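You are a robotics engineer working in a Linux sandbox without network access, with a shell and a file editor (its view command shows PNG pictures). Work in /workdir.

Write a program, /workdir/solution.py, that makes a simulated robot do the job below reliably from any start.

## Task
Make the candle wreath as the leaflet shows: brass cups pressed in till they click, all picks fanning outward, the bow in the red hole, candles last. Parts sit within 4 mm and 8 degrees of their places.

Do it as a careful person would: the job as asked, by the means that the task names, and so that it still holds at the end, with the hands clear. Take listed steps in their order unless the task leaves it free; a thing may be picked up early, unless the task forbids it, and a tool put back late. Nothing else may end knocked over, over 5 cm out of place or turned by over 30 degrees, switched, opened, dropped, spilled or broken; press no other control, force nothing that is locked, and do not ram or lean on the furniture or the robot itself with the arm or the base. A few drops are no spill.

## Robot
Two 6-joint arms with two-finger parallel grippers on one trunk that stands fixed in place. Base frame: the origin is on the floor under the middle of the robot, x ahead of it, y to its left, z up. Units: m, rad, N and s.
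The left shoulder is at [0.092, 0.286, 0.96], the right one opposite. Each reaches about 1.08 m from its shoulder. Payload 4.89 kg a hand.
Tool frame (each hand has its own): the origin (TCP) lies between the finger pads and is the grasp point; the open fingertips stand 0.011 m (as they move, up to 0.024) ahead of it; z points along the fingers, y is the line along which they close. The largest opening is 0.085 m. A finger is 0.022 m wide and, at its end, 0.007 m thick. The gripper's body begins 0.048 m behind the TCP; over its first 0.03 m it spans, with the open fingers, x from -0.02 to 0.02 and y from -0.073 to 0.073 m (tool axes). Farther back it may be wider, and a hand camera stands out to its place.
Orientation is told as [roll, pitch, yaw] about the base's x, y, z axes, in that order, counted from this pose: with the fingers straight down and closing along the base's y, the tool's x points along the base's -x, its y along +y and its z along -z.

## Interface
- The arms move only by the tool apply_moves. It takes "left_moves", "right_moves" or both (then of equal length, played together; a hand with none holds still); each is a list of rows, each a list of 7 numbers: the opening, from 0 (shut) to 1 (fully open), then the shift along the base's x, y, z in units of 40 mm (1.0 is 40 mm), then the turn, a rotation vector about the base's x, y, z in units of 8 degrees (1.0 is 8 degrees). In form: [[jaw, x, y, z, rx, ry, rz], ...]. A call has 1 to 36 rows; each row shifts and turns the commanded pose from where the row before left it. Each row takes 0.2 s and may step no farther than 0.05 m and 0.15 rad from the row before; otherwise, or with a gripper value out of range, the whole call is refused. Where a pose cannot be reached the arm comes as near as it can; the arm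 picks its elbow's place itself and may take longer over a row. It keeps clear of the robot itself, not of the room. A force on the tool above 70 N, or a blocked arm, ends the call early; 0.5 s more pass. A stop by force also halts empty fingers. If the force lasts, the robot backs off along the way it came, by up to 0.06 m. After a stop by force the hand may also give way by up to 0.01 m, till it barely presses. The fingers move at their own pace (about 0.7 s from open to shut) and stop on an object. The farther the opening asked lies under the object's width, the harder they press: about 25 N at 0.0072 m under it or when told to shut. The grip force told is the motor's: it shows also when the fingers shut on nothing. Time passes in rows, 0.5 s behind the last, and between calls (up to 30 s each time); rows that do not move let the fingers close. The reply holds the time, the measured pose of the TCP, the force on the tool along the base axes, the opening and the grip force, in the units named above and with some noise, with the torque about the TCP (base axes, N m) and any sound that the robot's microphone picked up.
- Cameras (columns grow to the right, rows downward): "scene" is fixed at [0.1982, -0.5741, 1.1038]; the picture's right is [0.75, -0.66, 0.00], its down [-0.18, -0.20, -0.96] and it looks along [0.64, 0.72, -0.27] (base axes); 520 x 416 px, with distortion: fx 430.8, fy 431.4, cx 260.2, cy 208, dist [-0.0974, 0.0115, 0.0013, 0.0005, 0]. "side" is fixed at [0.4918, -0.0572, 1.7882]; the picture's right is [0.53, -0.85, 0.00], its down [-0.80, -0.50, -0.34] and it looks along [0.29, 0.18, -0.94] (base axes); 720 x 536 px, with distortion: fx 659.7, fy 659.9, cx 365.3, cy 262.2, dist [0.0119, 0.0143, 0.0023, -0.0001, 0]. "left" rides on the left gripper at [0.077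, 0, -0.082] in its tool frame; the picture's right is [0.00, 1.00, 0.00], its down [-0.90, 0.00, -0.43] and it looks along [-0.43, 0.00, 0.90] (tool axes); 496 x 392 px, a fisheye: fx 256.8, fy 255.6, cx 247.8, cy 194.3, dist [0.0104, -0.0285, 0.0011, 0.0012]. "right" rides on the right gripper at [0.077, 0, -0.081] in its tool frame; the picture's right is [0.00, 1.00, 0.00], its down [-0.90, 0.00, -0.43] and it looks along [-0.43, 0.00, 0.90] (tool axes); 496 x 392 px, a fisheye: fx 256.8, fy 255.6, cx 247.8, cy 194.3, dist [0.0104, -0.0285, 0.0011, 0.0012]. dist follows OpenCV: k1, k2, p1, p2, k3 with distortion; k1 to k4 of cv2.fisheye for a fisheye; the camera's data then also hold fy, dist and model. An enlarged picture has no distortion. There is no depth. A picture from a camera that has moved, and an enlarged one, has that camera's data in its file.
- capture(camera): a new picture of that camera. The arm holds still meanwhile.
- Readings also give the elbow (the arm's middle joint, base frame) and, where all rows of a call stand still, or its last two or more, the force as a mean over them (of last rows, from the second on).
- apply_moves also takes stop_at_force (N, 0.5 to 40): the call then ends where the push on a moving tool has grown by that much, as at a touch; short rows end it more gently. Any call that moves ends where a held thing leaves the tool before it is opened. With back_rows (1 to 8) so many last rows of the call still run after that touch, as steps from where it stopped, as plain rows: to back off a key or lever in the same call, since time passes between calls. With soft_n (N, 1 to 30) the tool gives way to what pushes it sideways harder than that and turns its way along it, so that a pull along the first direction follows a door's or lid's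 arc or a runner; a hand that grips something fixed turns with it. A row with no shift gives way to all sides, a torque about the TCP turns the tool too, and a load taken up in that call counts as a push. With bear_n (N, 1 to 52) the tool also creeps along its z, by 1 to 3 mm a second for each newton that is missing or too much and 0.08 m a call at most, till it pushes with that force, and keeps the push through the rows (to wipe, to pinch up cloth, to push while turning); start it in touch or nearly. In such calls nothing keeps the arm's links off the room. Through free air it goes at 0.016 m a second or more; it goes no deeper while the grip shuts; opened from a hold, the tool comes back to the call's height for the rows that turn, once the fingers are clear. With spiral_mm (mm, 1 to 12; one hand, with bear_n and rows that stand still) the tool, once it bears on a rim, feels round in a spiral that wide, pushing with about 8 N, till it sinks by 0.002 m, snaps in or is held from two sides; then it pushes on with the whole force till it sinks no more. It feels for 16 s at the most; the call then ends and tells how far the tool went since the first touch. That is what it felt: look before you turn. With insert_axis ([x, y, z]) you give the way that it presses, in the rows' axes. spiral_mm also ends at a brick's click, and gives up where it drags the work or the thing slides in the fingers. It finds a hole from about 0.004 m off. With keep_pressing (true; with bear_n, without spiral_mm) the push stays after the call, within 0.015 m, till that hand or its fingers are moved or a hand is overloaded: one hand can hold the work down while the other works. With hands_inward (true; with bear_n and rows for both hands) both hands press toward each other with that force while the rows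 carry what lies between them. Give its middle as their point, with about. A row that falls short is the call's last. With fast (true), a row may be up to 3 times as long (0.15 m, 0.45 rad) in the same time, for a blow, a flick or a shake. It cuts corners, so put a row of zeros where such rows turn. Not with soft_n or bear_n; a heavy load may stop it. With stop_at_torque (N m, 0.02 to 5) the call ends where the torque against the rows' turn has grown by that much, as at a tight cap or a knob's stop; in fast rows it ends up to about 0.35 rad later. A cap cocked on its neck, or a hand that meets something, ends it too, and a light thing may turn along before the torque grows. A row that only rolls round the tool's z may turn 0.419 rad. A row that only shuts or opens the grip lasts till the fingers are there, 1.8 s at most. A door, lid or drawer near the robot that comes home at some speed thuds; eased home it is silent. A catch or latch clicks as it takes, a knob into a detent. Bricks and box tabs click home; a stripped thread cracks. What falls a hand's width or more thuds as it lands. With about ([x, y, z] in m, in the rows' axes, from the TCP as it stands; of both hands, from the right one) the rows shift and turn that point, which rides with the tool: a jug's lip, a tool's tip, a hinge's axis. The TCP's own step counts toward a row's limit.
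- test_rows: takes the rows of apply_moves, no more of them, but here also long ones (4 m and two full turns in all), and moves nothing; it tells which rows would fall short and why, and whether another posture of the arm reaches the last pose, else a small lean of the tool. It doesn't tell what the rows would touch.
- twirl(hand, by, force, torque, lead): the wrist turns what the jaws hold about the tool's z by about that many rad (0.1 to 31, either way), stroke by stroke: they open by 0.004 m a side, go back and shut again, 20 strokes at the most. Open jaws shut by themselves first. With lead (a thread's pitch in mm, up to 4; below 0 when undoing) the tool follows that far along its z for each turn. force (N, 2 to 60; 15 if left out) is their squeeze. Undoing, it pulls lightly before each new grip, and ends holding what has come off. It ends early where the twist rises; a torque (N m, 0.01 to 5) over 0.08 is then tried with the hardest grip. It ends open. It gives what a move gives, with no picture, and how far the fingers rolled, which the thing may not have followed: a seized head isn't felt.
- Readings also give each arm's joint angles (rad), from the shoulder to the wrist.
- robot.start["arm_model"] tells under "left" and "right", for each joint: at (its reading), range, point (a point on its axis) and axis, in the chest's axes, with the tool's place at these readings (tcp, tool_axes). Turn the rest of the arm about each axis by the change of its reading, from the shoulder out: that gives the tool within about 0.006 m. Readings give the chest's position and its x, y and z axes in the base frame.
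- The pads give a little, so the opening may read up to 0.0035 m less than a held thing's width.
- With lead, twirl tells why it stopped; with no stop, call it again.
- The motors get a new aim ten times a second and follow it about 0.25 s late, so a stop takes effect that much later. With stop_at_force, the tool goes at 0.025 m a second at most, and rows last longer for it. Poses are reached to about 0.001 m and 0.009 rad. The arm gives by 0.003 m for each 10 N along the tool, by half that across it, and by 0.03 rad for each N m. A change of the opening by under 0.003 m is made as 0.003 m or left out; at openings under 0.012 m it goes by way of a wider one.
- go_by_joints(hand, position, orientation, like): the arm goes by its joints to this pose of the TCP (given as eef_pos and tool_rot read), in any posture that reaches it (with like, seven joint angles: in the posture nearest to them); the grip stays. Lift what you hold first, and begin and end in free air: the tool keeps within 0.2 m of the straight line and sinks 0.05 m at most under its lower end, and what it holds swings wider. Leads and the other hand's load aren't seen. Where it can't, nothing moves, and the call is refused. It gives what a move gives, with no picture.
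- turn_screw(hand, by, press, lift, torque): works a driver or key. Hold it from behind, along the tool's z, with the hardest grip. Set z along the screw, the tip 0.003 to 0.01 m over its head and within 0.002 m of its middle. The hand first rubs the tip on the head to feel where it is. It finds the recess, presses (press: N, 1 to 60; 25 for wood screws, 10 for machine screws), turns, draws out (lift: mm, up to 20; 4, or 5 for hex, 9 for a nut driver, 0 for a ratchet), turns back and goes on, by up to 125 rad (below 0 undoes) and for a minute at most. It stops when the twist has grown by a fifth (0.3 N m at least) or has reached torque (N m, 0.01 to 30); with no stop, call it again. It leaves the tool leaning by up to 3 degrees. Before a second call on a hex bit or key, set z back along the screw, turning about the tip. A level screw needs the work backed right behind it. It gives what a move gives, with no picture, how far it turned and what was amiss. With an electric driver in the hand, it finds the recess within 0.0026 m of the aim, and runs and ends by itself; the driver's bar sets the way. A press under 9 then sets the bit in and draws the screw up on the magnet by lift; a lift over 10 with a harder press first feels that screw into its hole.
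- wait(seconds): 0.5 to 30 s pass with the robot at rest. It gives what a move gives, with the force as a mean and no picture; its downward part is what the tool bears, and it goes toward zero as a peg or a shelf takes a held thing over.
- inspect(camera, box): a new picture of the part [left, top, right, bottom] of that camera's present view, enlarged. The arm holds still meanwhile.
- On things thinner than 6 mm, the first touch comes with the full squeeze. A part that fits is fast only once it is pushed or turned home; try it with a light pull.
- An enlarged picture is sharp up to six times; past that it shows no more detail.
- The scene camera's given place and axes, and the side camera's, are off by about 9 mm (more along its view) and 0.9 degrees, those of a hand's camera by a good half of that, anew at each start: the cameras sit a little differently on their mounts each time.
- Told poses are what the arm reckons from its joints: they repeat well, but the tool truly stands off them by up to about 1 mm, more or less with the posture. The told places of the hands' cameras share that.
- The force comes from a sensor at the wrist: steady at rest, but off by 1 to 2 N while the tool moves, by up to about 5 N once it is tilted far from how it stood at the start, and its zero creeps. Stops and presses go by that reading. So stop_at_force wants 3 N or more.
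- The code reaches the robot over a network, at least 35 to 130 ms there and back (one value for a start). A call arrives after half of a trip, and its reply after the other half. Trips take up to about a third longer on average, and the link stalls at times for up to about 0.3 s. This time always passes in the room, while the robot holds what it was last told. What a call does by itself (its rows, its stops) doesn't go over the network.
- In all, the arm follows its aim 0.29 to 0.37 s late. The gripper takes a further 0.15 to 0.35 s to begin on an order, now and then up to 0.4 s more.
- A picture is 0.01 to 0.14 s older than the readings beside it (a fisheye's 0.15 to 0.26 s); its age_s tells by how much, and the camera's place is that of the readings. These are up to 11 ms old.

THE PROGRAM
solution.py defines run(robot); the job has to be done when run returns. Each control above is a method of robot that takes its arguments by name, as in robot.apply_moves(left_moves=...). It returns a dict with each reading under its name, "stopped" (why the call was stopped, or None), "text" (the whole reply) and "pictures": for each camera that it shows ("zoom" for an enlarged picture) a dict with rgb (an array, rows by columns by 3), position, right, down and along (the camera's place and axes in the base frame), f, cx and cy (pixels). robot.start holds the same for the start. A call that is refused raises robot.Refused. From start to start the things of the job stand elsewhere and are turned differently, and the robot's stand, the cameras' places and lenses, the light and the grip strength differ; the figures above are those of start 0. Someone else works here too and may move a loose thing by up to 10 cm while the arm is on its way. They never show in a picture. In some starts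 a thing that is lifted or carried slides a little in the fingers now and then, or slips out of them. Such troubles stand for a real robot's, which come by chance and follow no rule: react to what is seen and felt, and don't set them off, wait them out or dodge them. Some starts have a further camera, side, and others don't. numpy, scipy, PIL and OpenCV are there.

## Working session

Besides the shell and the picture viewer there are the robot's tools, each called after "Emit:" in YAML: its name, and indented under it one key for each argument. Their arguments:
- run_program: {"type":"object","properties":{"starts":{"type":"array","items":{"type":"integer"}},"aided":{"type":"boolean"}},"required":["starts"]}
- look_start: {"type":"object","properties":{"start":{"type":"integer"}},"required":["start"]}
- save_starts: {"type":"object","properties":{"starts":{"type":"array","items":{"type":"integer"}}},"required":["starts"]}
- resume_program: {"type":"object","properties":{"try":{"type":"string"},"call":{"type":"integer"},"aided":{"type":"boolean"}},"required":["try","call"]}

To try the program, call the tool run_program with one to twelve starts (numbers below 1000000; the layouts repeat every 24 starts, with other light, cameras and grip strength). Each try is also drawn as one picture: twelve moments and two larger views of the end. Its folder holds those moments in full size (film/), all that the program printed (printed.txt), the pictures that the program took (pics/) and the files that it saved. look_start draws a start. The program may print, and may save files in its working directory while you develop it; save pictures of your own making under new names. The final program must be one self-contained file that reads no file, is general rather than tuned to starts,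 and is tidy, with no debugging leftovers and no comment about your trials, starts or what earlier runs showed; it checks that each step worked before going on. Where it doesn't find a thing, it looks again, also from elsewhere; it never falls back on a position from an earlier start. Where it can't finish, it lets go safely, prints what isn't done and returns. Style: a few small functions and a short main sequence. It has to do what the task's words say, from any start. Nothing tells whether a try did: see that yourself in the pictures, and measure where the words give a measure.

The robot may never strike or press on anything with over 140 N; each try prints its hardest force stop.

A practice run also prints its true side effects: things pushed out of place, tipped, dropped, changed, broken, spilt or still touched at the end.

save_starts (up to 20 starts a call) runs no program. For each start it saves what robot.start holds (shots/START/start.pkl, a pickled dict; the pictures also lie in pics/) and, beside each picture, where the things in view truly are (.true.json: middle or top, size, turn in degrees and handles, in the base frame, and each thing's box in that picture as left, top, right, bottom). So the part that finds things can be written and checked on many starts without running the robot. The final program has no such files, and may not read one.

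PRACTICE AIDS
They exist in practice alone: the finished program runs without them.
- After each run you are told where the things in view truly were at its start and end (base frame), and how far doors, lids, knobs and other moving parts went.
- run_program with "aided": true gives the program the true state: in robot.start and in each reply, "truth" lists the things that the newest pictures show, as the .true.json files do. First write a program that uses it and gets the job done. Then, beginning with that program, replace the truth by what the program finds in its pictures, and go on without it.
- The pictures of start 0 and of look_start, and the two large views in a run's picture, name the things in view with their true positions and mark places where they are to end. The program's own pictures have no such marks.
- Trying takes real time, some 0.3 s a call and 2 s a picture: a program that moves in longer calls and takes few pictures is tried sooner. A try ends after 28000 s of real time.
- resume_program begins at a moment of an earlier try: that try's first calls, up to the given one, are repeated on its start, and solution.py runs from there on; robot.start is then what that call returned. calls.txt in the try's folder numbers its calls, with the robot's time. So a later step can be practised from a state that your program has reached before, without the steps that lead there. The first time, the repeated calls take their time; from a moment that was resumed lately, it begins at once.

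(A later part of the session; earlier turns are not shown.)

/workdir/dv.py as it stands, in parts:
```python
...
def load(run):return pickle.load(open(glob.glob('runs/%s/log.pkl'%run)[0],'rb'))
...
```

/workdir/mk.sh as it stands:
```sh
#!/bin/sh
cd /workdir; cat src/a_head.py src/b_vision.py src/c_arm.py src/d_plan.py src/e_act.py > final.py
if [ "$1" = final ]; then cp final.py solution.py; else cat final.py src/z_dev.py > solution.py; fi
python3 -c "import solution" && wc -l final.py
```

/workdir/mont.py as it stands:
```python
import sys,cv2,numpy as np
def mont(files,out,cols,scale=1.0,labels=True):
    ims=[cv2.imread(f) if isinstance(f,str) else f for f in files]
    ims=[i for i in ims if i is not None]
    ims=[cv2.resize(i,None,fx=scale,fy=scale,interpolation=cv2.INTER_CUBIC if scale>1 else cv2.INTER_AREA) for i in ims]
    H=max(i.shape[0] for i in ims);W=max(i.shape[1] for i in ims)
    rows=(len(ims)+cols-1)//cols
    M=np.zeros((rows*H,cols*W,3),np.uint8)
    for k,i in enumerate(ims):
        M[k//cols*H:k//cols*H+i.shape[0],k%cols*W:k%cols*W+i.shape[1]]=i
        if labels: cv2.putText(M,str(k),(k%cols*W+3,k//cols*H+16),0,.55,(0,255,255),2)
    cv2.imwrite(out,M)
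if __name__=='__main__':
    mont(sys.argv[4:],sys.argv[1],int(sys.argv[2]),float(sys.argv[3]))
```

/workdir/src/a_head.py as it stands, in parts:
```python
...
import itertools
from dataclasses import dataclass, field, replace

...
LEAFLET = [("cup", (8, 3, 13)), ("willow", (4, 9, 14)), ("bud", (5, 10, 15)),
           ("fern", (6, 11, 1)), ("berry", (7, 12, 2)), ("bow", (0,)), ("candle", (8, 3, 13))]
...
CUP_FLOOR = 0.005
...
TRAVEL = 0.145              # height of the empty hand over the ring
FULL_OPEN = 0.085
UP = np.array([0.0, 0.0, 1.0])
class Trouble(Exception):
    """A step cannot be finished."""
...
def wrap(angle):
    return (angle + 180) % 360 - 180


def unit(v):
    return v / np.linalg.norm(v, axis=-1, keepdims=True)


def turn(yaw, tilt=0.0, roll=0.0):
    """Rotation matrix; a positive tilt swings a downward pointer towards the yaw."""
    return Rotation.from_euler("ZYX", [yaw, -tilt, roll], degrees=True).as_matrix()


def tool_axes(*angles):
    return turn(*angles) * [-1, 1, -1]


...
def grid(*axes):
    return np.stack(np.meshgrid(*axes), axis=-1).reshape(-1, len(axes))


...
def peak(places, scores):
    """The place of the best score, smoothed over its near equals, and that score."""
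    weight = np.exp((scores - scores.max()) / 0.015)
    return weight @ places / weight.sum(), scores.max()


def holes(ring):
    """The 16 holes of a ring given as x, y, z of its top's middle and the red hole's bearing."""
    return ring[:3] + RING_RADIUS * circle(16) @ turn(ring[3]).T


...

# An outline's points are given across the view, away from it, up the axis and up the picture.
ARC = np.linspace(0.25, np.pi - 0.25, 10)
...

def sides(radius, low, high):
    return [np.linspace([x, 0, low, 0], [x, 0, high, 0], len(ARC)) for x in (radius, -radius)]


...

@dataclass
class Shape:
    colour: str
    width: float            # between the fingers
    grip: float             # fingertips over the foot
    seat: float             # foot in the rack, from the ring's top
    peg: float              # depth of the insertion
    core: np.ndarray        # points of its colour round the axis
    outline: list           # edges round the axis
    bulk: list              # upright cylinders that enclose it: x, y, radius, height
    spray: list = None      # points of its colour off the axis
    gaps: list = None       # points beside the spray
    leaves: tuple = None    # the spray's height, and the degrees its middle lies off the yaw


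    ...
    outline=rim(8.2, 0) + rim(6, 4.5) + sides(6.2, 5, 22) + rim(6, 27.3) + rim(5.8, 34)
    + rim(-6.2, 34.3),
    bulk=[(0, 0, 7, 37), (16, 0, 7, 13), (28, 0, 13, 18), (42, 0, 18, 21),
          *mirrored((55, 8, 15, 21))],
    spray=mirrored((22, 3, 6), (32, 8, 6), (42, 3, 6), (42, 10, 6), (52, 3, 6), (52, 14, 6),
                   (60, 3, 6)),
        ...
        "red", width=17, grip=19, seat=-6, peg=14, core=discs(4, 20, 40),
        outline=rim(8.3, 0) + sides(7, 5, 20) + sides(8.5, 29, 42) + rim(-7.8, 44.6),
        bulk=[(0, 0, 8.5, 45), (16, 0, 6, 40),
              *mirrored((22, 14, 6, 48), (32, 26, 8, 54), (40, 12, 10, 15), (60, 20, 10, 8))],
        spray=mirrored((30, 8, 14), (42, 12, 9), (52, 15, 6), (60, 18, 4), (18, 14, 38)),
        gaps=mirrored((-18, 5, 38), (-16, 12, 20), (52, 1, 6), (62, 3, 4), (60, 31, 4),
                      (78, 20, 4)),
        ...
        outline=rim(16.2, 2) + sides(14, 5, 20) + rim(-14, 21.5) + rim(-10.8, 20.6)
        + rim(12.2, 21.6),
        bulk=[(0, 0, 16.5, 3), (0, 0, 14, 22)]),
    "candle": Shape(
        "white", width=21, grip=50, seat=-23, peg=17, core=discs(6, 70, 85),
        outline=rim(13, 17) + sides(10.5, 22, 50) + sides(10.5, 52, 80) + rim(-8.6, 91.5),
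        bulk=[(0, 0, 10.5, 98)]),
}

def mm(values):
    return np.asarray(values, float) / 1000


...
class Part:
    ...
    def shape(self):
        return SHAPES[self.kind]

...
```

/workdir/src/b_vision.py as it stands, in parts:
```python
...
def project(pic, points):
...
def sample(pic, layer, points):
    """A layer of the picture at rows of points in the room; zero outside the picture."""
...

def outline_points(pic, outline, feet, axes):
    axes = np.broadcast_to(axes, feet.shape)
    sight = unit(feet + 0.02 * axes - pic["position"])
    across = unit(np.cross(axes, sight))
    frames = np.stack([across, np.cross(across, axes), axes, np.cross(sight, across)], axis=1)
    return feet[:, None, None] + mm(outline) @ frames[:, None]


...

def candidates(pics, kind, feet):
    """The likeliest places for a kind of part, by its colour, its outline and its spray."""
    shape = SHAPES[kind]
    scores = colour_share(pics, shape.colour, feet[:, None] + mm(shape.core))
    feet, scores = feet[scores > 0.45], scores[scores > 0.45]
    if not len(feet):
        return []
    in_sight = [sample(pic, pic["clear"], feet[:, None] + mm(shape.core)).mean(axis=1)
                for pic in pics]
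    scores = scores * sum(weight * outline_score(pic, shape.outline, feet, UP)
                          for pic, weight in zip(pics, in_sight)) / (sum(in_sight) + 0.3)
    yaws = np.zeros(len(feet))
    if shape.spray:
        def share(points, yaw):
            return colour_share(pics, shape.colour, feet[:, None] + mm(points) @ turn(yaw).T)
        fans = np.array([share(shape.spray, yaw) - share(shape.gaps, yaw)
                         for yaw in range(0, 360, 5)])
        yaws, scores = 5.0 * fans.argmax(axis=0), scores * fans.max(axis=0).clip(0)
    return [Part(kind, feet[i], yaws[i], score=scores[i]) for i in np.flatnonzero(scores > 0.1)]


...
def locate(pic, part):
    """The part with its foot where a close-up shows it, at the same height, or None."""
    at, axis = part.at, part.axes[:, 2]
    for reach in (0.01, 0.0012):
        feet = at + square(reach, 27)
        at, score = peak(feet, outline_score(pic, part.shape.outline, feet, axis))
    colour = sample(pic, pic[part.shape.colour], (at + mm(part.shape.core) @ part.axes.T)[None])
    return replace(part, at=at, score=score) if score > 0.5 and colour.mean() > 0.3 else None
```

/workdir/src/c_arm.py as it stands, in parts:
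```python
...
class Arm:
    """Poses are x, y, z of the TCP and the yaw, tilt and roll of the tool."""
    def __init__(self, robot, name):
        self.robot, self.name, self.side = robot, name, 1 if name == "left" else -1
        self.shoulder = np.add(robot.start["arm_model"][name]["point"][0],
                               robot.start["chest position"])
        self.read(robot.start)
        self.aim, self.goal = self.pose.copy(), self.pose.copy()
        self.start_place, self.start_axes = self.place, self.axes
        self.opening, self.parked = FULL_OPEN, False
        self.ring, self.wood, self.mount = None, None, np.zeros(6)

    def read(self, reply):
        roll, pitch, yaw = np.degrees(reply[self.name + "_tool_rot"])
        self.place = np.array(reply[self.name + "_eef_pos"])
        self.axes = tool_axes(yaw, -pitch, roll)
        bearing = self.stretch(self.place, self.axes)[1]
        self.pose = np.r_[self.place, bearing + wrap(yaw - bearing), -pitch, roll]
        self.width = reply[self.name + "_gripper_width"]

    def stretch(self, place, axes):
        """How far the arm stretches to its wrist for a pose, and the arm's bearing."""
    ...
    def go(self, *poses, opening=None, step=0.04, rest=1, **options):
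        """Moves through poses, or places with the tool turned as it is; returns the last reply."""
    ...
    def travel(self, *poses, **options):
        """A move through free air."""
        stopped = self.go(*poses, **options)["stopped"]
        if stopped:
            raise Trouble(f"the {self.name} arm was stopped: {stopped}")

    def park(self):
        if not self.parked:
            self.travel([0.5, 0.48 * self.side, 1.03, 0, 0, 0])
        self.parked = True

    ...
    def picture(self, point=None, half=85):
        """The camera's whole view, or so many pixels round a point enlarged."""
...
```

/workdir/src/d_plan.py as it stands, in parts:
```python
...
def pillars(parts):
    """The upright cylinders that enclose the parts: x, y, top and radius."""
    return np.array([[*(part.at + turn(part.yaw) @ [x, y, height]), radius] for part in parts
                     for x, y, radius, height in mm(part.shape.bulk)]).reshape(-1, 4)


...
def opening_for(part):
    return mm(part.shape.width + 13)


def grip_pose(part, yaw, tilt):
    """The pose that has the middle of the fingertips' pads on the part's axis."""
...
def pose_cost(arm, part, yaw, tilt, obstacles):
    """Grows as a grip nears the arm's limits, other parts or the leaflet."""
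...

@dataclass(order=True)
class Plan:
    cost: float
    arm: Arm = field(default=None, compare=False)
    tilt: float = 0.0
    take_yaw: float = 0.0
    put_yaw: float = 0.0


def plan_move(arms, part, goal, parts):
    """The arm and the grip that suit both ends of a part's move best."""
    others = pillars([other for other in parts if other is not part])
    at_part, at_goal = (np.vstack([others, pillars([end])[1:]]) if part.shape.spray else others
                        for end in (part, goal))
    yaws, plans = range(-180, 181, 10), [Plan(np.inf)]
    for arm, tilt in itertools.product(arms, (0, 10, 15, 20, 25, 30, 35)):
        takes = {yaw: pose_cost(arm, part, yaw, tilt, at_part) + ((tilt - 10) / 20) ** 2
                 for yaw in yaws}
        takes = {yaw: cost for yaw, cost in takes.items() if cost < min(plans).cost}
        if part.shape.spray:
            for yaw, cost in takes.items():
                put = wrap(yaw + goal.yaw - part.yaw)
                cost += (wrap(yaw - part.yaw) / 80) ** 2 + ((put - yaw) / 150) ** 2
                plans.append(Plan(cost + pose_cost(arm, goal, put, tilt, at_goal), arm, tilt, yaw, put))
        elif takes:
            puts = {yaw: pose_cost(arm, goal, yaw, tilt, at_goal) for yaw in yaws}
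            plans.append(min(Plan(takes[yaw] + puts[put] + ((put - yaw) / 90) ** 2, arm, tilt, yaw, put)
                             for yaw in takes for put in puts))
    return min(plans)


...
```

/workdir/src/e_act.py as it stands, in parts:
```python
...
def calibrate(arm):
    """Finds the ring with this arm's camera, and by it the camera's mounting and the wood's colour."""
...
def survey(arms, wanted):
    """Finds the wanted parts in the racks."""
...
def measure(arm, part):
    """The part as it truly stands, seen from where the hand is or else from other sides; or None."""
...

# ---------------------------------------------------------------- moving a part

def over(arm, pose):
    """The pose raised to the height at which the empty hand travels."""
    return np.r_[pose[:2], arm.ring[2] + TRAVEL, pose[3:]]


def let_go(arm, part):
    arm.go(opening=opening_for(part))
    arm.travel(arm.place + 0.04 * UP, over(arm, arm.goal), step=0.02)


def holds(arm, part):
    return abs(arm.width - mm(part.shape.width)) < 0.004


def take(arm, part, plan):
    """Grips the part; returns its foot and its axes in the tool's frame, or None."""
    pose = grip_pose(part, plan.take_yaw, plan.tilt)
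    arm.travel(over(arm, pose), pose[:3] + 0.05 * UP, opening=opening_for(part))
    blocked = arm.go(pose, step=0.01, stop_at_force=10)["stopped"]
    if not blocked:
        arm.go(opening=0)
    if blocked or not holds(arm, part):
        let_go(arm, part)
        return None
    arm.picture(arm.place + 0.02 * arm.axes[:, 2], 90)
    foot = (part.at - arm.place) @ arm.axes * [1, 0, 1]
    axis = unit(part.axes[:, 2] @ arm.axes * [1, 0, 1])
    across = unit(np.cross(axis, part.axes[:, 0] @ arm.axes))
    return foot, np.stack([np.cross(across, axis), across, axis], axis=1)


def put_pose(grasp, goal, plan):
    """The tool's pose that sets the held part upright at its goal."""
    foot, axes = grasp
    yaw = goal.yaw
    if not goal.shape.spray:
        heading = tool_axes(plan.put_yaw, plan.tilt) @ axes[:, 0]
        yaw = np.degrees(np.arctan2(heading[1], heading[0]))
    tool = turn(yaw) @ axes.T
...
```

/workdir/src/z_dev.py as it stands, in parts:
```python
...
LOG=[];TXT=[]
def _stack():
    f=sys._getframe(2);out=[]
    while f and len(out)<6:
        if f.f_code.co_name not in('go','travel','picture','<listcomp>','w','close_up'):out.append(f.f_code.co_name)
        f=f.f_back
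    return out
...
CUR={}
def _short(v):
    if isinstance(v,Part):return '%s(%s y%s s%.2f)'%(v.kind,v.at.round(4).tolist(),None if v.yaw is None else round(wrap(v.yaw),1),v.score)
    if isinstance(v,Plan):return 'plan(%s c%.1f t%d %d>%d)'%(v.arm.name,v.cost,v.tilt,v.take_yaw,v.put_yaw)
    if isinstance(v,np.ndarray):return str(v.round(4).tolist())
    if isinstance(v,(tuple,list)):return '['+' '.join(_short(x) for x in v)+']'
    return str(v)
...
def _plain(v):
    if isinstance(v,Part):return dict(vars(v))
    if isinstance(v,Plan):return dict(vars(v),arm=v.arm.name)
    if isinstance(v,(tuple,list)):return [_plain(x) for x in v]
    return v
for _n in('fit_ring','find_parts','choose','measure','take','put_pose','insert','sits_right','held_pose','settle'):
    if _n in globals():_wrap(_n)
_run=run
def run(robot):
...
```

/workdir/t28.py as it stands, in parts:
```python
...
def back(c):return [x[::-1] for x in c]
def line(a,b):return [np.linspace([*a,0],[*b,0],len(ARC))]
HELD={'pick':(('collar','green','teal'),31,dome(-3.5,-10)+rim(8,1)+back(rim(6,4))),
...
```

```bash
cd /workdir && python3 - <<'EOF'
s=open('src/a_head.py').read()
s=s.replace('''def sides(radius, low, high):
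    return [np.linspace([x, 0, low, 0], [x, 0, high, 0], len(ARC)) for x in (radius, -radius)]
''','''def line(start, end):
    return [np.linspace(start, end, len(ARC))]


def sides(radius, low, high):
    return line((radius, 0, low), (radius, 0, high)) + line((-radius, 0, low), (-radius, 0, high))
''')
old=s[s.index("# An outline's points"):s.index('def line(')]
s=s.replace(old,'''# An outline's points are given across the view, away from the camera and up the part's axis.
ARC = np.linspace(0.25, np.pi - 0.25, 10)


def rim(radius, height):
    """The half of a rim that faces the camera; with a negative radius the other half."""
    return [[(radius * np.cos(angle), -radius * np.sin(angle), height) for angle in ARC]]


''')
s=s.replace('''    bulk: list              # upright''','''    ends: list              # edges that show in the hand, all with their colour on the same side
    end_colours: tuple
    pivot: float            # height about which it can swing in the fingers
    bulk: list              # upright''')
s=s.replace('''    + rim(-6.2, 34.3),
''','''    + rim(-6.2, 34.3),
    ends=rim(2.3, -12.8) + rim(8.2, 0.3) + [rim(6, 3)[0][::-1]],
    end_colours=("collar", "green", "teal"), pivot=31,
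''')
s=s.replace('''rim(-7.8, 44.6),
''','''rim(-7.8, 44.6),
        ends=rim(-7.8, 44.6) + line((23.5, -68, 6), (8, -60.5, 7))
        + line((-8, -60.5, 7), (-23.5, -68, 6)),
        end_colours=("red",), pivot=33,
''')
s=s.replace('''        + rim(12.2, 21.6),
''','''        + rim(12.2, 21.6),
        ends=rim(16.2, 2) + rim(-14, 21.5), end_colours=("brass",), pivot=14,
''')
s=s.replace('''rim(-8.6, 91.5),
''','''rim(-8.6, 91.5),
        ends=rim(10.5, 0), end_colours=("white", "wood"), pivot=62,
''')
open('src/a_head.py','w').write(s)

s=open('src/b_vision.py').read()
old=s[s.index('def outline_points('):s.index('def candidates(')]
s=s.replace(old,'''def trace(pic, outline, feet, axis):
    """An outline's points for each place of the foot, and its direction in the picture there."""
    axis = np.broadcast_to(axis, feet.shape)
    across = unit(np.cross(axis, feet + 0.02 * axis - pic["position"]))
    frames = np.stack([across, np.cross(across, axis), axis], axis=1)
    points = feet[:, None, None] + mm(outline) @ frames[:, None]
    along = np.gradient(project(pic, points) @ [1, 1j], axis=-1)
    return points, along / abs(along)


def outline_score(pic, shape, feet, axis):
    """How well the picture's edges run along the shape's outline, for each place of its foot."""
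    points, along = trace(pic, shape.outline, feet, axis)
    return -(sample(pic, pic["edges"], points) @ [1, 1j] / along ** 2).real.mean(axis=(1, 2))


def ends_score(pic, shape, feet, axes):
    """How well the part's colour stops at its ends, for each place of its foot and its axis."""
    layer = cv2.GaussianBlur(sum(pic[colour] for colour in shape.end_colours), (0, 0), 2.5)
    slope = 6 * np.dstack(np.gradient(layer))
    points, along = trace(pic, shape.ends, feet, axes)
    return -(sample(pic, slope, points) @ [1j, 1] / along).imag.mean(axis=(1, 2))


''').replace('outline_score(pic, shape.outline,','outline_score(pic, shape,').replace('outline_score(pic, part.shape.outline,','outline_score(pic, part.shape,')
s+='''def shift_in_hand(pic, shape, foot, axis, pad_axis):
    """The foot and axis of a held part, which may have sunk and swung between the pads."""
    swings = np.linspace(-12, 60, 73) if shape.spray else [0]
    trials = grid(np.linspace(-20, 4, 49), swings, [-0.7, 0, 0.7])
    axes = Rotation.from_rotvec(trials[:, 1:2] * pad_axis, degrees=True).apply(axis)
    feet = foot + mm((axis - axes) * shape.pivot + trials[:, :1] * UP + trials[:, 2:] * pad_axis)
    scores = ends_score(pic, shape, feet, axes) - 0.01 * abs(trials[:, :2] / [2, 8]).sum(axis=1)
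    (new_foot, score), (new_axis, _) = peak(feet, scores), peak(axes, scores)
    moved = np.linalg.norm(new_foot - foot - mm(shape.peg) * (new_axis - axis))
    return (new_foot, unit(new_axis)) if score > 0.25 and moved > 0.003 else (foot, axis)


'''
open('src/b_vision.py','w').write(s)

s=open('src/c_arm.py').read()
s=s.replace('''        self.width = reply[self.name + "_gripper_width"]
''','''        self.width = reply[self.name + "_gripper_width"]
        self.clicks += "snap" in reply["text"]
''').replace('''        self.read(robot.start)
''','''        self.clicks = 0
        self.read(robot.start)
''')
open('src/c_arm.py','w').write(s)

s=open('src/d_plan.py').read()
old=s[s.index('def plan_move('):]
s=s.replace(old,'''def grip_yaws(part):
    """The tool's yaws that keep a pick's peg in sight, and the pads square to the bow's knot."""
    if part.kind == "bow":
        return [wrap(part.yaw + 180)]
    return wrap(part.yaw + np.arange(-60, 61, 10)) if part.shape.spray else range(-120, 121, 10)


def plan_move(arms, part, goal, parts):
    """The arm and the grip that suit both ends of a part's move best."""
    others = pillars([other for other in parts if other is not part])

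    def costs(arm, end, tilt):
        obstacles = np.vstack([others, pillars([end])[1:]]) if end.shape.spray else others
        return np.array([pose_cost(arm, end, yaw, tilt, obstacles) for yaw in grip_yaws(end)])

    takes, puts = np.array(grip_yaws(part)), np.array(grip_yaws(goal))
    pairing = ((takes[:, None] - puts) / 120) ** 2
    if part.shape.spray:
        pairing += np.where(np.eye(len(takes)), (np.sin(np.radians(takes - part.yaw))) ** 2, np.inf)
    plans = []
    for arm, tilt in itertools.product(arms, (0, 10, 15, 20, 25, 30, 35)):
        cost = costs(arm, part, tilt)[:, None] + costs(arm, goal, tilt) + pairing
        i, j = np.unravel_index(cost.argmin(), cost.shape)
        plans.append(Plan(cost[i, j] + ((tilt - 10) / 20) ** 2, arm, tilt, takes[i], puts[j]))
    return min(plans, key=lambda plan: plan.cost)


def goal_in(ring, kind, hole):
    """Where a part belongs. In the flat-sided holes a pick creeps away from the diagonals, so
    those next to a diagonal start turned a little towards it."""
    at = holes(ring)[hole] + UP * (CUP_FLOOR if kind == "candle" else 0)
    return Part(kind, at, ring[3] + 22.5 * hole + (0, 4, 0, -4)[hole % 4], in_ring=True)


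def choose(arms, parts, kind, free_holes):
    """The part for the first hole that leaves good grips for the other holes too."""
    spare = [part for part in parts if part.kind == kind and not part.in_ring]
    costs = {(part, hole): plan_move(arms, part, goal_in(arms[0].ring, kind, hole), parts).cost
             for part in spare for hole in free_holes}
    return min(itertools.permutations(spare),
               key=lambda order: sum(min(costs[pair], 1000) for pair in zip(order, free_holes)))[0]


''')
s=s.replace('''@dataclass(order=True)
class Plan:
    cost: float
    arm: Arm = field(default=None, compare=False)
    tilt: float = 0.0
    take_yaw: float = 0.0
    put_yaw: float = 0.0
''','''@dataclass
class Plan:
    cost: float
    arm: Arm
    tilt: float
    take_yaw: float
    put_yaw: float
''')
open('src/d_plan.py','w').write(s)

s=open('src/e_act.py').read()
old=s[s.index('# ---------------------------------------------------------------- moving a part'):]
s=s.replace(old,'''# ---------------------------------------------------------------- moving a part

def raised(pose, height):
    return np.r_[pose[:3] + height * UP, pose[3:]]


def over(arm, pose):
    """The pose at the height at which the empty hand travels."""
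    return raised(pose, arm.ring[2] + TRAVEL - pose[2])


def lower(arm, distance, force=7):
    """Goes down until the push has grown by the force."""
    arm.go(arm.aim[:3] - distance * UP, step=0.004, rest=0, stop_at_force=force)


def holds(arm, part):
    return abs(arm.width - mm(part.shape.width)) < 0.004


def let_go(arm, part):
    arm.go(opening=opening_for(part))
    arm.travel(raised(arm.place, 0.04), over(arm, arm.goal), step=0.02)


def take(arm, part, pose):
    """Grips the part; returns its foot and its axes in the tool's frame, or None."""
    arm.travel(over(arm, pose), raised(pose, 0.05), opening=opening_for(part))
    blocked = arm.go(pose, step=0.01, stop_at_force=10)["stopped"]
    if not blocked:
        arm.go(opening=0)
    if blocked or not holds(arm, part):
        return None
    foot = (part.at - arm.place) @ arm.axes * [1, 0, 1]
    axis = unit(part.axes[:, 2] @ arm.axes * [1, 0, 1])
    across = unit(np.cross(axis, part.axes[:, 0] @ arm.axes))
    return foot, np.stack([np.cross(across, axis), across, axis], axis=1)


def put_pose(grasp, goal, plan):
    """The tool's pose that sets the held part upright at its goal."""
    foot, axes = grasp
    heading = tool_axes(plan.put_yaw, plan.tilt) @ axes[:, 0]
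    tool = turn(goal.yaw if goal.shape.spray else np.degrees(np.arctan2(*heading[1::-1]))) @ axes.T
    yaw, pitch, roll = Rotation.from_matrix(tool * [-1, 1, -1]).as_euler("ZYX", degrees=True)
    return np.r_[goal.at - tool @ foot, plan.put_yaw + wrap(yaw - plan.put_yaw), -pitch, roll]


def carry(arm, part, pose):
    """Draws the part out of its hole and brings it over its goal; True if it is still held."""
    lift, start = 0.105 if part.kind in ("bow", "candle") else 0.075, arm.goal
    legs = [([raised(start, 0.02), raised(start, lift + 0.006)], 0.02),
            ([raised(pose, lift), raised(pose, mm(part.shape.peg) + 0.03)], 0.04)]
    for poses, step in legs:
        stopped = arm.go(*poses, step=step)["stopped"]
        if not holds(arm, part):
            return False
        if stopped:
            raise Trouble(f"the {part.kind} caught on something: {stopped}")
    return True


def look_in_hand(arm, part, grasp):
    """Where the tip of the held part's peg is, and its axis."""
    foot, axis = arm.place + arm.axes @ grasp[0], arm.axes @ grasp[1][:, 2]
    pic = arm.picture(arm.place + 0.05 * arm.axes[:, 2] + 0.02 * arm.axes[:, 0], 120)
    foot, axis = shift_in_hand(pic, part.shape, foot, axis, arm.axes[:, 1])
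    return foot - mm(part.shape.peg if part.kind != "candle" else 0) * axis, axis


def seat_pick(arm, part, home, axis):
    """With the tip in its hole, swings a slanting pick upright and seats it; True if seated."""
    arm_length = mm(part.shape.pivot + part.shape.peg - 3)
    rise = arm_length * (1 - axis[2])
    if axis[2] < np.cos(np.radians(5)) and arm.place[2] < home + mm(part.shape.peg - 2):
        arm.go(arm.place - arm_length * axis * [1, 1, 0] + 0.6 * rise * UP, step=0.003, rest=0)
        lower(arm, 0.02)
    return arm.place[2] < home + rise + 0.004


def seat_round(arm, part, home):
    """Feels a cup or a candle into its hole, a cup until it clicks; True if seated."""
    clicks = arm.clicks
    if arm.place[2] > home + (0.008 if part.kind == "cup" else 0.004):
        arm.go(rest=2, bear_n=12, spiral_mm=4, insert_axis=[0, 0, -1])
    if part.kind == "candle":
        return arm.place[2] < home + 0.005
    for force in (22, 35):
        if arm.clicks == clicks and arm.place[2] < home + 0.009:
            lower(arm, 0.02, force)
    return arm.clicks > clicks


def insert(arm, part, grasp, goal):
    """Lowers the held part tip first into its hole, trying round it if it misses."""
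    peg = mm(part.shape.peg)
    bottom = goal.at - (peg if part.kind != "candle" else 0) * UP
    for nudge in ((0, 0), (3, 0), (-3, 0), (0, 3), (0, -3), (6, 0), (-6, 0)):
        tip, axis = look_in_hand(arm, part, grasp)
        home = arm.place + bottom - tip + turn(arm.pose[3]) @ mm([*nudge, 0])
        arm.go(raised(home, peg + 0.02), raised(home, peg + 0.008), step=0.02)
        if holds(arm, part):
            lower(arm, peg + 0.014)
        if not holds(arm, part):
            return False
        if (seat_pick(arm, part, home[2], axis) if part.shape.spray
                else seat_round(arm, part, home[2])):
            return True
        arm.go(raised(arm.place, 0.015), step=0.01)
    raise Trouble(f"the {part.kind} does not go into its hole")


def transfer(arm, part, goal, plan):
    """Moves the part to its goal and lets go; False if the grip failed or the part slipped out."""
    grasp = take(arm, part, grip_pose(part, plan.take_yaw, plan.tilt))
    done = (grasp is not None and carry(arm, part, put_pose(grasp, goal, plan))
            and insert(arm, part, grasp, goal))
    let_go(arm, part)
    return done


def sits_right(part, ring, hole):
    off_yaw = abs(wrap(part.yaw - ring[3] - 22.5 * hole)) if part.shape.spray else 0
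    return np.linalg.norm((part.at - holes(ring)[hole])[:2]) < 0.004 and off_yaw < 7


def update(part, seen):
    """Takes over what a look showed; False if it showed nothing."""
    if seen:
        part.at, part.yaw, part.in_ring = seen.at, seen.yaw, seen.in_ring
    return bool(seen)


def do_step(arms, parts, steps):
    """Fits the first step's part, looking for it anew if it is gone and refitting it if askew."""
    kind, (hole, *_) = steps[0]
    part = choose(arms, parts, *steps[0])
    for _ in range(6):
        plan = plan_move(arms, part, goal_in(arms[0].ring, kind, hole), parts)
        if plan.cost >= 100:
            raise Trouble(f"there is no free way to grip the {kind}")
        arm, goal = plan.arm, goal_in(plan.arm.ring, kind, hole)
        arms[arm is arms[0]].park()
        part.at[2] = goal.at[2] if part.in_ring else arm.ring[2] + mm(part.shape.seat)
        arm.travel(over(arm, grip_pose(part, plan.take_yaw, plan.tilt)), opening=opening_for(part))
        old_yaw = part.yaw
        if not update(part, measure(arm, part)):
            fitted = [other for other in parts if other.in_ring and other is not part]
            parts[:] = fitted + survey(arms, [kind for kind, _ in steps])
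            part = choose(arms, parts, *steps[0])
            continue
        plan.take_yaw += wrap(part.yaw - old_yaw)
        if transfer(arm, part, goal, plan):
            update(part, goal)
            if update(part, measure(arm, part)) and sits_right(part, arm.ring, hole):
                return
    raise Trouble(f"the {kind} cannot be fitted")


def withdraw(arm):
    """Sets down what the hand still holds and moves the hand out of the way."""
    if arm.opening == 0:
        if arm.width > 0.005:
            lower(arm, 0.13, force=5)
        arm.go(opening=min(FULL_OPEN, arm.width + 0.015))
    if arm.ring is not None and arm.place[2] < arm.ring[2] + TRAVEL:
        arm.go(over(arm, arm.pose), step=0.02)
    arm.park()


def run(robot):
    arms = [Arm(robot, "left"), Arm(robot, "right")]
    steps = [(kind, numbers[i:]) for kind, numbers in LEAFLET for i in range(len(numbers))]
    try:
        for arm, other in itertools.permutations(arms):
            other.park()
            calibrate(arm)
        parts = survey(arms, [kind for kind, _ in steps])
        while steps:
            do_step(arms, parts, steps)
            steps.pop(0)
        print("The wreath is finished.")
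    except (Trouble, robot.Refused) as trouble:
        print(f"Stopped: {trouble}. Not done:",
              ", ".join(f"{kind} in hole {numbers[0]}" for kind, numbers in steps))
    for arm in arms:
        withdraw(arm)
''')
open('src/e_act.py','w').write(s)
s=open('src/a_head.py').read().replace('dataclass, field, replace','dataclass, replace');open('src/a_head.py','w').write(s)
s=open('src/z_dev.py').read()
s=s.replace("'held_pose','settle')","'look_in_hand','seat_pick','seat_round','carry')").replace("'w','close_up')","'w','close_up','lower')")
s=s.replace("_run=run","""_tr=transfer
def transfer(arm,part,goal,plan):
    TXT.append('TRANSFER '+_short([part,goal,plan]));CUR['plan']=_plain(plan);CUR['part']=_plain(part);CUR['goal']=_plain(goal);return _tr(arm,part,goal,plan)
_sh=shift_in_hand
def shift_in_hand(pic,shape,foot,axis,pad):
    f,a=_sh(pic,shape,foot,axis,pad)
    if f is not foot:
        TXT.append('SHIFT %s foot %s slant %.1f'%(CUR['part']['kind'],((f-foot)*1e3).round(1),np.degrees(np.arccos(min(1,a@axis)))));print(len(LOG)-1,TXT[-1])
    return f,a
_run=run""")
open('src/z_dev.py','w').write(s)
EOF
./mk.sh
```

```text
913 final.py
```

Emit:
run_program:
  starts: [1,12]
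  aided: true

```text
start 1: the program ran to its end; ended at 427 s after 226 calls; force stops 0; side effects: none; picture: runs/014_start1/film.png
truly, at the start (base frame, m): dinner candle middle [0.925, -0.099, 0.79], turned -90.0 degrees; dinner candle middle [0.925, -0.15, 0.79], turned -90.0 degrees; dinner candle middle [0.925, -0.201, 0.79], turned -90.0 degrees; willow pick middle [0.835, 0.426, 0.769], turned 90.0 degrees; willow pick middle [0.833, -0.275, 0.769], turned -90.0 degrees; willow pick middle [0.671, 0.425, 0.769], turned 90.0 degrees; bud pick middle [0.67, -0.276, 0.769], turned -90.0 degrees; bud pick middle [0.67, -0.155, 0.769], turned -90.0 degrees; bud pick middle [0.752, 0.305, 0.769], turned 90.0 degrees; fern pick middle [0.752, -0.156, 0.769], turned -90.0 degrees; fern pick middle [0.752, -0.275, 0.769], turned -90.0 degrees; fern pick middle [0.67, 0.306, 0.769], turned 90.0 degrees; berry pick middle [0.833, -0.156, 0.769], turned -90.0 degrees; berry pick middle [0.753, 0.426, 0.769], turned 90.0 degrees; berry pick middle [0.835, 0.306, 0.769], turned 90.0 degrees; bow pick middle [0.925, -0.286, 0.777], turned -90.0 degrees
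truly, at the end (base frame, m): dinner candle middle [0.925, -0.099, 0.79], turned -90.0 degrees; dinner candle middle [0.925, -0.15, 0.79], turned -90.0 degrees; dinner candle middle [0.925, -0.201, 0.79], turned -90.0 degrees; willow pick middle [0.708, 0.165, 0.773], turned 139.0 degrees; willow pick middle [0.8, -0.054, 0.773], turned -89.0 degrees; willow pick middle [0.92, 0.124, 0.773], turned 22.0 degrees; bud pick middle [0.851, -0.044, 0.774], turned -66.0 degrees; bud pick middle [0.892, 0.166, 0.773], turned 45.0 degrees; bud pick middle [0.714, 0.184, 0.772], turned 95.0 degrees; fern pick middle [0.752, -0.156, 0.769], turned -90.0 degrees; fern pick middle [0.752, -0.276, 0.769], turned -90.0 degrees; fern pick middle [0.67, 0.305, 0.769], turned 90.0 degrees; berry pick middle [0.833, -0.156, 0.769], turned -90.0 degrees; berry pick middle [0.753, 0.425, 0.769], turned 90.0 degrees; berry pick middle [0.835, 0.305, 0.769], turned 90.0 degrees; bow pick middle [0.925, -0.286, 0.777], turned -90.0 degrees
40 SHIFT bud foot [-1.7 -0.8 -2.3] slant 3.4
  160 l 314 carry [0.7356, 0.2042, 0.8855] [  0.1 -21.1  95.4] F[-0.4, 0.7, -0.3] w0.0000  stopped in row 5 (left hand): the held thing left the tool; the commanded pose is now the measured o 
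Stopped: not found standing in a rack: bud. Not done: bud in hole 15, fern in hole 6, fern in hole 11, fern in hole 1, berry in hole 7, berry in hole 12, berry in hole 2, bow in hole 0, candle in hole 8, candle in hole 3, candle in hole 13

start 12: the program ran to its end; ended at 321 s after 186 calls; force stops 0; side effects: none; picture: runs/014_start12/film.png
truly, at the start (base frame, m): dinner candle middle [0.925, -0.149, 0.79], turned -90.0 degrees; dinner candle middle [0.925, -0.2, 0.79], turned -90.0 degrees; dinner candle middle [0.925, -0.251, 0.79], turned -90.0 degrees; willow pick middle [0.835, 0.376, 0.769], turned 90.0 degrees; willow pick middle [0.833, -0.325, 0.769], turned -90.0 degrees; willow pick middle [0.671, 0.375, 0.769], turned 90.0 degrees; bud pick middle [0.67, -0.326, 0.769], turned -90.0 degrees; bud pick middle [0.67, -0.205, 0.769], turned -90.0 degrees; bud pick middle [0.752, 0.255, 0.769], turned 90.0 degrees; fern pick middle [0.752, -0.206, 0.769], turned -90.0 degrees; fern pick middle [0.752, -0.325, 0.769], turned -90.0 degrees; fern pick middle [0.67, 0.256, 0.769], turned 90.0 degrees; berry pick middle [0.833, -0.206, 0.769], turned -90.0 degrees; berry pick middle [0.753, 0.376, 0.769], turned 90.0 degrees; berry pick middle [0.835, 0.256, 0.769], turned 90.0 degrees; bow pick middle [0.925, -0.336, 0.777], turned -90.0 degrees
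truly, at the end (base frame, m): dinner candle middle [0.925, -0.149, 0.79], turned -90.0 degrees; dinner candle middle [0.925, -0.2, 0.79], turned -90.0 degrees; dinner candle middle [0.925, -0.251, 0.79], turned -90.0 degrees; willow pick middle [0.709, 0.116, 0.773], turned 135.0 degrees; willow pick middle [0.8, -0.104, 0.773], turned -89.0 degrees; willow pick middle [0.919, 0.074, 0.773], turned 24.0 degrees; bud pick middle [0.893, 0.118, 0.766], turned 45.0 degrees; bud pick middle [0.852, -0.093, 0.774], turned -65.0 degrees; bud pick middle [0.752, 0.255, 0.769], turned 90.0 degrees; fern pick middle [0.752, -0.206, 0.769], turned -90.0 degrees; fern pick middle [0.752, -0.326, 0.769], turned -90.0 degrees; fern pick middle [0.67, 0.255, 0.769], turned 90.0 degrees; berry pick middle [0.833, -0.206, 0.769], turned -90.0 degrees; berry pick middle [0.753, 0.375, 0.769], turned 90.0 degrees; berry pick middle [0.835, 0.255, 0.769], turned 90.0 degrees; bow pick middle [0.925, -0.336, 0.777], turned -90.0 degrees
42 SHIFT bud foot [-11.3  -8.9   0.1] slant 27.6
43 SHIFT bud foot [-13.  -10.1   1.7] slant 32.0
44 SHIFT bud foot [-14.1 -10.8   2.8] slant 35.1
45 SHIFT bud foot [-14.  -10.9   2.6] slant 35.0
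46 SHIFT bud foot [-13.9 -10.8   2.6] slant 34.7
47 SHIFT bud foot [-14.  -10.8   2.6] slant 34.7
48 SHIFT bud foot [-13.9 -10.7   2.6] slant 34.6
Stopped: the bud does not go into its hole. Not done: bud in hole 10, bud in hole 15, fern in hole 6, fern in hole 11, fern in hole 1, berry in hole 7, berry in hole 12, berry in hole 2, bow in hole 0, candle in hole 8, candle in hole 3, candle in hole 13
```

```bash
cd /workdir && grep -B14 -A5 'left the tool' runs/014_start1/log.txt | cut -c1-190; echo; grep -A30 -m1 'SHIFT' runs/014_start12/log.txt | cut -c1-150; python3 - <<'EOF'
import pickle,json
from mont import mont
L=pickle.load(open('runs/014_start1/log.pkl','rb'));M=pickle.load(open('runs/014_start12/log.pkl','rb'))
i=[i for i,l in enumerate(L) if l['tag'][0]=='rack_views' and l['n']>160][0]
print([t for t in L[i]['truth'] if 'bud' in t['name']]);print([[ (t['tilt'],t['centre']) for t in l['truth'] if 'bud' in t['name'] and t['centre'][0]>.86] for l in M[42:46]])
mont([x['rgb'][...,::-1].copy() for x in(L[40],L[i],M[42],M[43],M[44],M[46])],'v/a.png',3,1)
EOF
```

```text
  153 PIC 41 ['measure', 'do_step']
measure -> bud([0.8689, 0.1416, 0.7659] y45.4 s0.66) (0.1s)
sits_right -> True (0.0s)
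choose -> bud([0.7505, 0.2739, 0.7599] y90.0 s0.36) (0.1s)
  154 l 304 do_step [0.7496, 0.2711, 0.9117] [  0.2 -20.1  69.9] F[-0.4, 0.3, -0.1] w0.0278   
  155 PIC 42 ['measure', 'do_step']
measure -> bud([0.7516, 0.2716, 0.7599] y89.7 s0.76) (0.1s)
TRANSFER [bud([0.7516, 0.2716, 0.7599] y89.7 s0.36) bud([0.7121, 0.1104, 0.7659] y153.3 s0.00) plan(left c2.5 t20 69>133)]
  156 l 306 take [0.7503, 0.2695, 0.8541] [  0.3 -20.1  69.8] F[-0.7, 0.8, 0.1] w0.0278   
  157 l 309 take [0.7504, 0.2697, 0.804] [ -0.1 -19.9  69.5] F[-0.5, 0.7, 0.2] w0.0278 {'stop_at_force': 10}  
  158 l 310 take [0.7504, 0.2697, 0.804] [ -0.1 -19.9  69.5] F[-0.5, 0.7, 0.2] w0.0141   
take -> [[0.0129, -0.0, 0.0422] [[-0.8688, 0.3194, -0.3783], [0.345, 0.9386, 0.0], [0.3551, -0.1305, -0.9257]]] (0.0s)
put_pose -> [0.7149, 0.1074, 0.8099, 133.0903, 22.2281, 0.0] (0.0s)
  159 l 312 carry [0.7503, 0.2696, 0.885] [ -0.1 -19.9  69.5] F[-0.6, 0.6, -1.0] w0.0141   
  160 l 314 carry [0.7356, 0.2042, 0.8855] [  0.1 -21.1  95.4] F[-0.4, 0.7, -0.3] w0.0000  stopped in row 5 (left hand): the held thing left the tool; the commanded pose is now the measured 
carry -> False (0.0s)
  161 l 316 let_go [0.7356, 0.2039, 0.8856] [  0.1 -21.   95.4] F[-0.2, 1.2, -0.3] w0.0266   
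  162 l 319 let_go [0.7148, 0.1076, 0.9107] [ -0.2 -22.2 133. ] F[-0.6, 1.1, 0.2] w0.0266   
  163 l 322 do_step [0.7502, 0.2697, 0.9121] [ -0.2 -19.9  69.8] F[-0.5, 0.1, -0.3] w0.0266   
  164 PIC 43 ['measure', 'do_step']

SHIFT bud foot [-11.3  -8.9   0.1] slant 27.6
look_in_hand -> [[0.8506, 0.08, 0.7963] [0.3801, 0.2677, 0.8853]] (0.1s)
  156 r 282 insert [0.8795, 0.1022, 0.8288] [  0.  -27.6  35.8] F[-1.4, 0.3, -0.2] w0.0140   
  157 r 284 insert [0.8799, 0.1024, 0.8203] [ -0.1 -27.8  35.9] F[-1.5, 0.7, -0.8] w0.0140 {'stop_at_force': 7} stopped in row 6 (right hand): the for
seat_pick -> False (0.0s)
  158 r 285 insert [0.879, 0.102, 0.836] [  0.3 -26.9  35.2] F[-1.5, 0.7, -1.3] w0.0140   
  159 PIC 43 ['look_in_hand', 'insert']
SHIFT bud foot [-13.  -10.1   1.7] slant 32.0
look_in_hand -> [[0.8642, 0.091, 0.7819] [0.439, 0.3063, 0.8447]] (0.1s)
  160 r 287 insert [0.884, 0.1049, 0.8268] [  0.1 -27.3  35.3] F[-1.3, 0.9, -0.1] w0.0140   
  161 r 289 insert [0.8847, 0.1055, 0.8193] [  0.1 -27.3  35.3] F[-1.2, 0.8, -0.2] w0.0140 {'stop_at_force': 7} stopped in row 6 (right hand): the for
seat_pick -> False (0.0s)
  162 r 290 insert [0.8844, 0.1053, 0.8349] [ -0.1 -26.9  35.4] F[-1.5, 0.7, -0.6] w0.0140   
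  163 PIC 44 ['look_in_hand', 'insert']
SHIFT bud foot [-14.1 -10.8   2.8] slant 35.1
look_in_hand -> [[0.8681, 0.0928, 0.7823] [0.4728, 0.3373, 0.8141]] (0.1s)
  164 r 292 insert [0.8811, 0.1032, 0.8246] [ -0.1 -26.9  35.4] F[-1.3, 0.5, -0.3] w0.0140   
  165 r 293 insert [0.881, 0.1031, 0.819] [ -0.3 -27.4  35.5] F[-1.1, 0.7, 0.5] w0.0140 {'stop_at_force': 7} stopped in row 4 (right hand): the force 
seat_pick -> False (0.0s)
  166 r 294 insert [0.8812, 0.1031, 0.8337] [  0.1 -27.2  35.6] F[-1.1, 0.6, -1.0] w0.0140   
  167 PIC 45 ['look_in_hand', 'insert']
SHIFT bud foot [-14.  -10.9   2.6] slant 35.0
look_in_hand -> [[0.8652, 0.0909, 0.7809] [0.4681, 0.3337, 0.8183]] (0.1s)
  168 r 296 insert [0.8812, 0.1073, 0.8251] [  0.1 -27.2  35.6] F[-1.3, 0.6, -0.4] w0.0140   
  169 r 297 insert [0.8814, 0.1072, 0.8189] [  0.1 -27.3  35.6] F[-1.0, 0.6, 1.2] w0.0140 {'stop_at_force': 7} stopped in row 5 (right hand): the forc
seat_pick -> False (0.0s)
  170 r 299 insert [0.8813, 0.1071, 0.8337] [  0.1 -27.2  35.6] F[-1.2, 1.0, -0.9] w0.0140   
  171 PIC 46 ['look_in_hand', 'insert']
SHIFT bud foot [-13.9 -10.8   2.6] slant 34.7
look_in_hand -> [[0.8655, 0.095, 0.7808] [0.4641, 0.3309, 0.8216]] (0.1s)
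  172 r 300 insert [0.8843, 0.1022, 0.8252] [  0.1 -27.2  35.6] F[-1.2, 0.5, -0.6] w0.0140   
[{'name': 'bud pick', 'centre': [0.851, -0.044, 0.774], 'size': [0.08, 0.049, 0.051], 'yaw': -66.0, 'tilt': 7, 'foot_top_z': [0.743, 0.804]}, {'name': 'bud pick', 'centre': [0.892, 0.166, 0.773], 'size': [0.08, 0.049, 0.051], 'yaw': 45.0, 'tilt': 9, 'foot_top_z': [0.741, 0.805]}, {'name': 'bud pick', 'centre': [0.714, 0.184, 0.772], 'size': [0.08, 0.049, 0.051], 'yaw': 95.0, 'tilt': 129, 'foot_top_z': [0.72, 0.823]}]
[[(29, [0.882, 0.108, 0.803])], [(34, [0.895, 0.119, 0.785])], [(37, [0.899, 0.121, 0.783])], [(37, [0.896, 0.119, 0.782])]]
```

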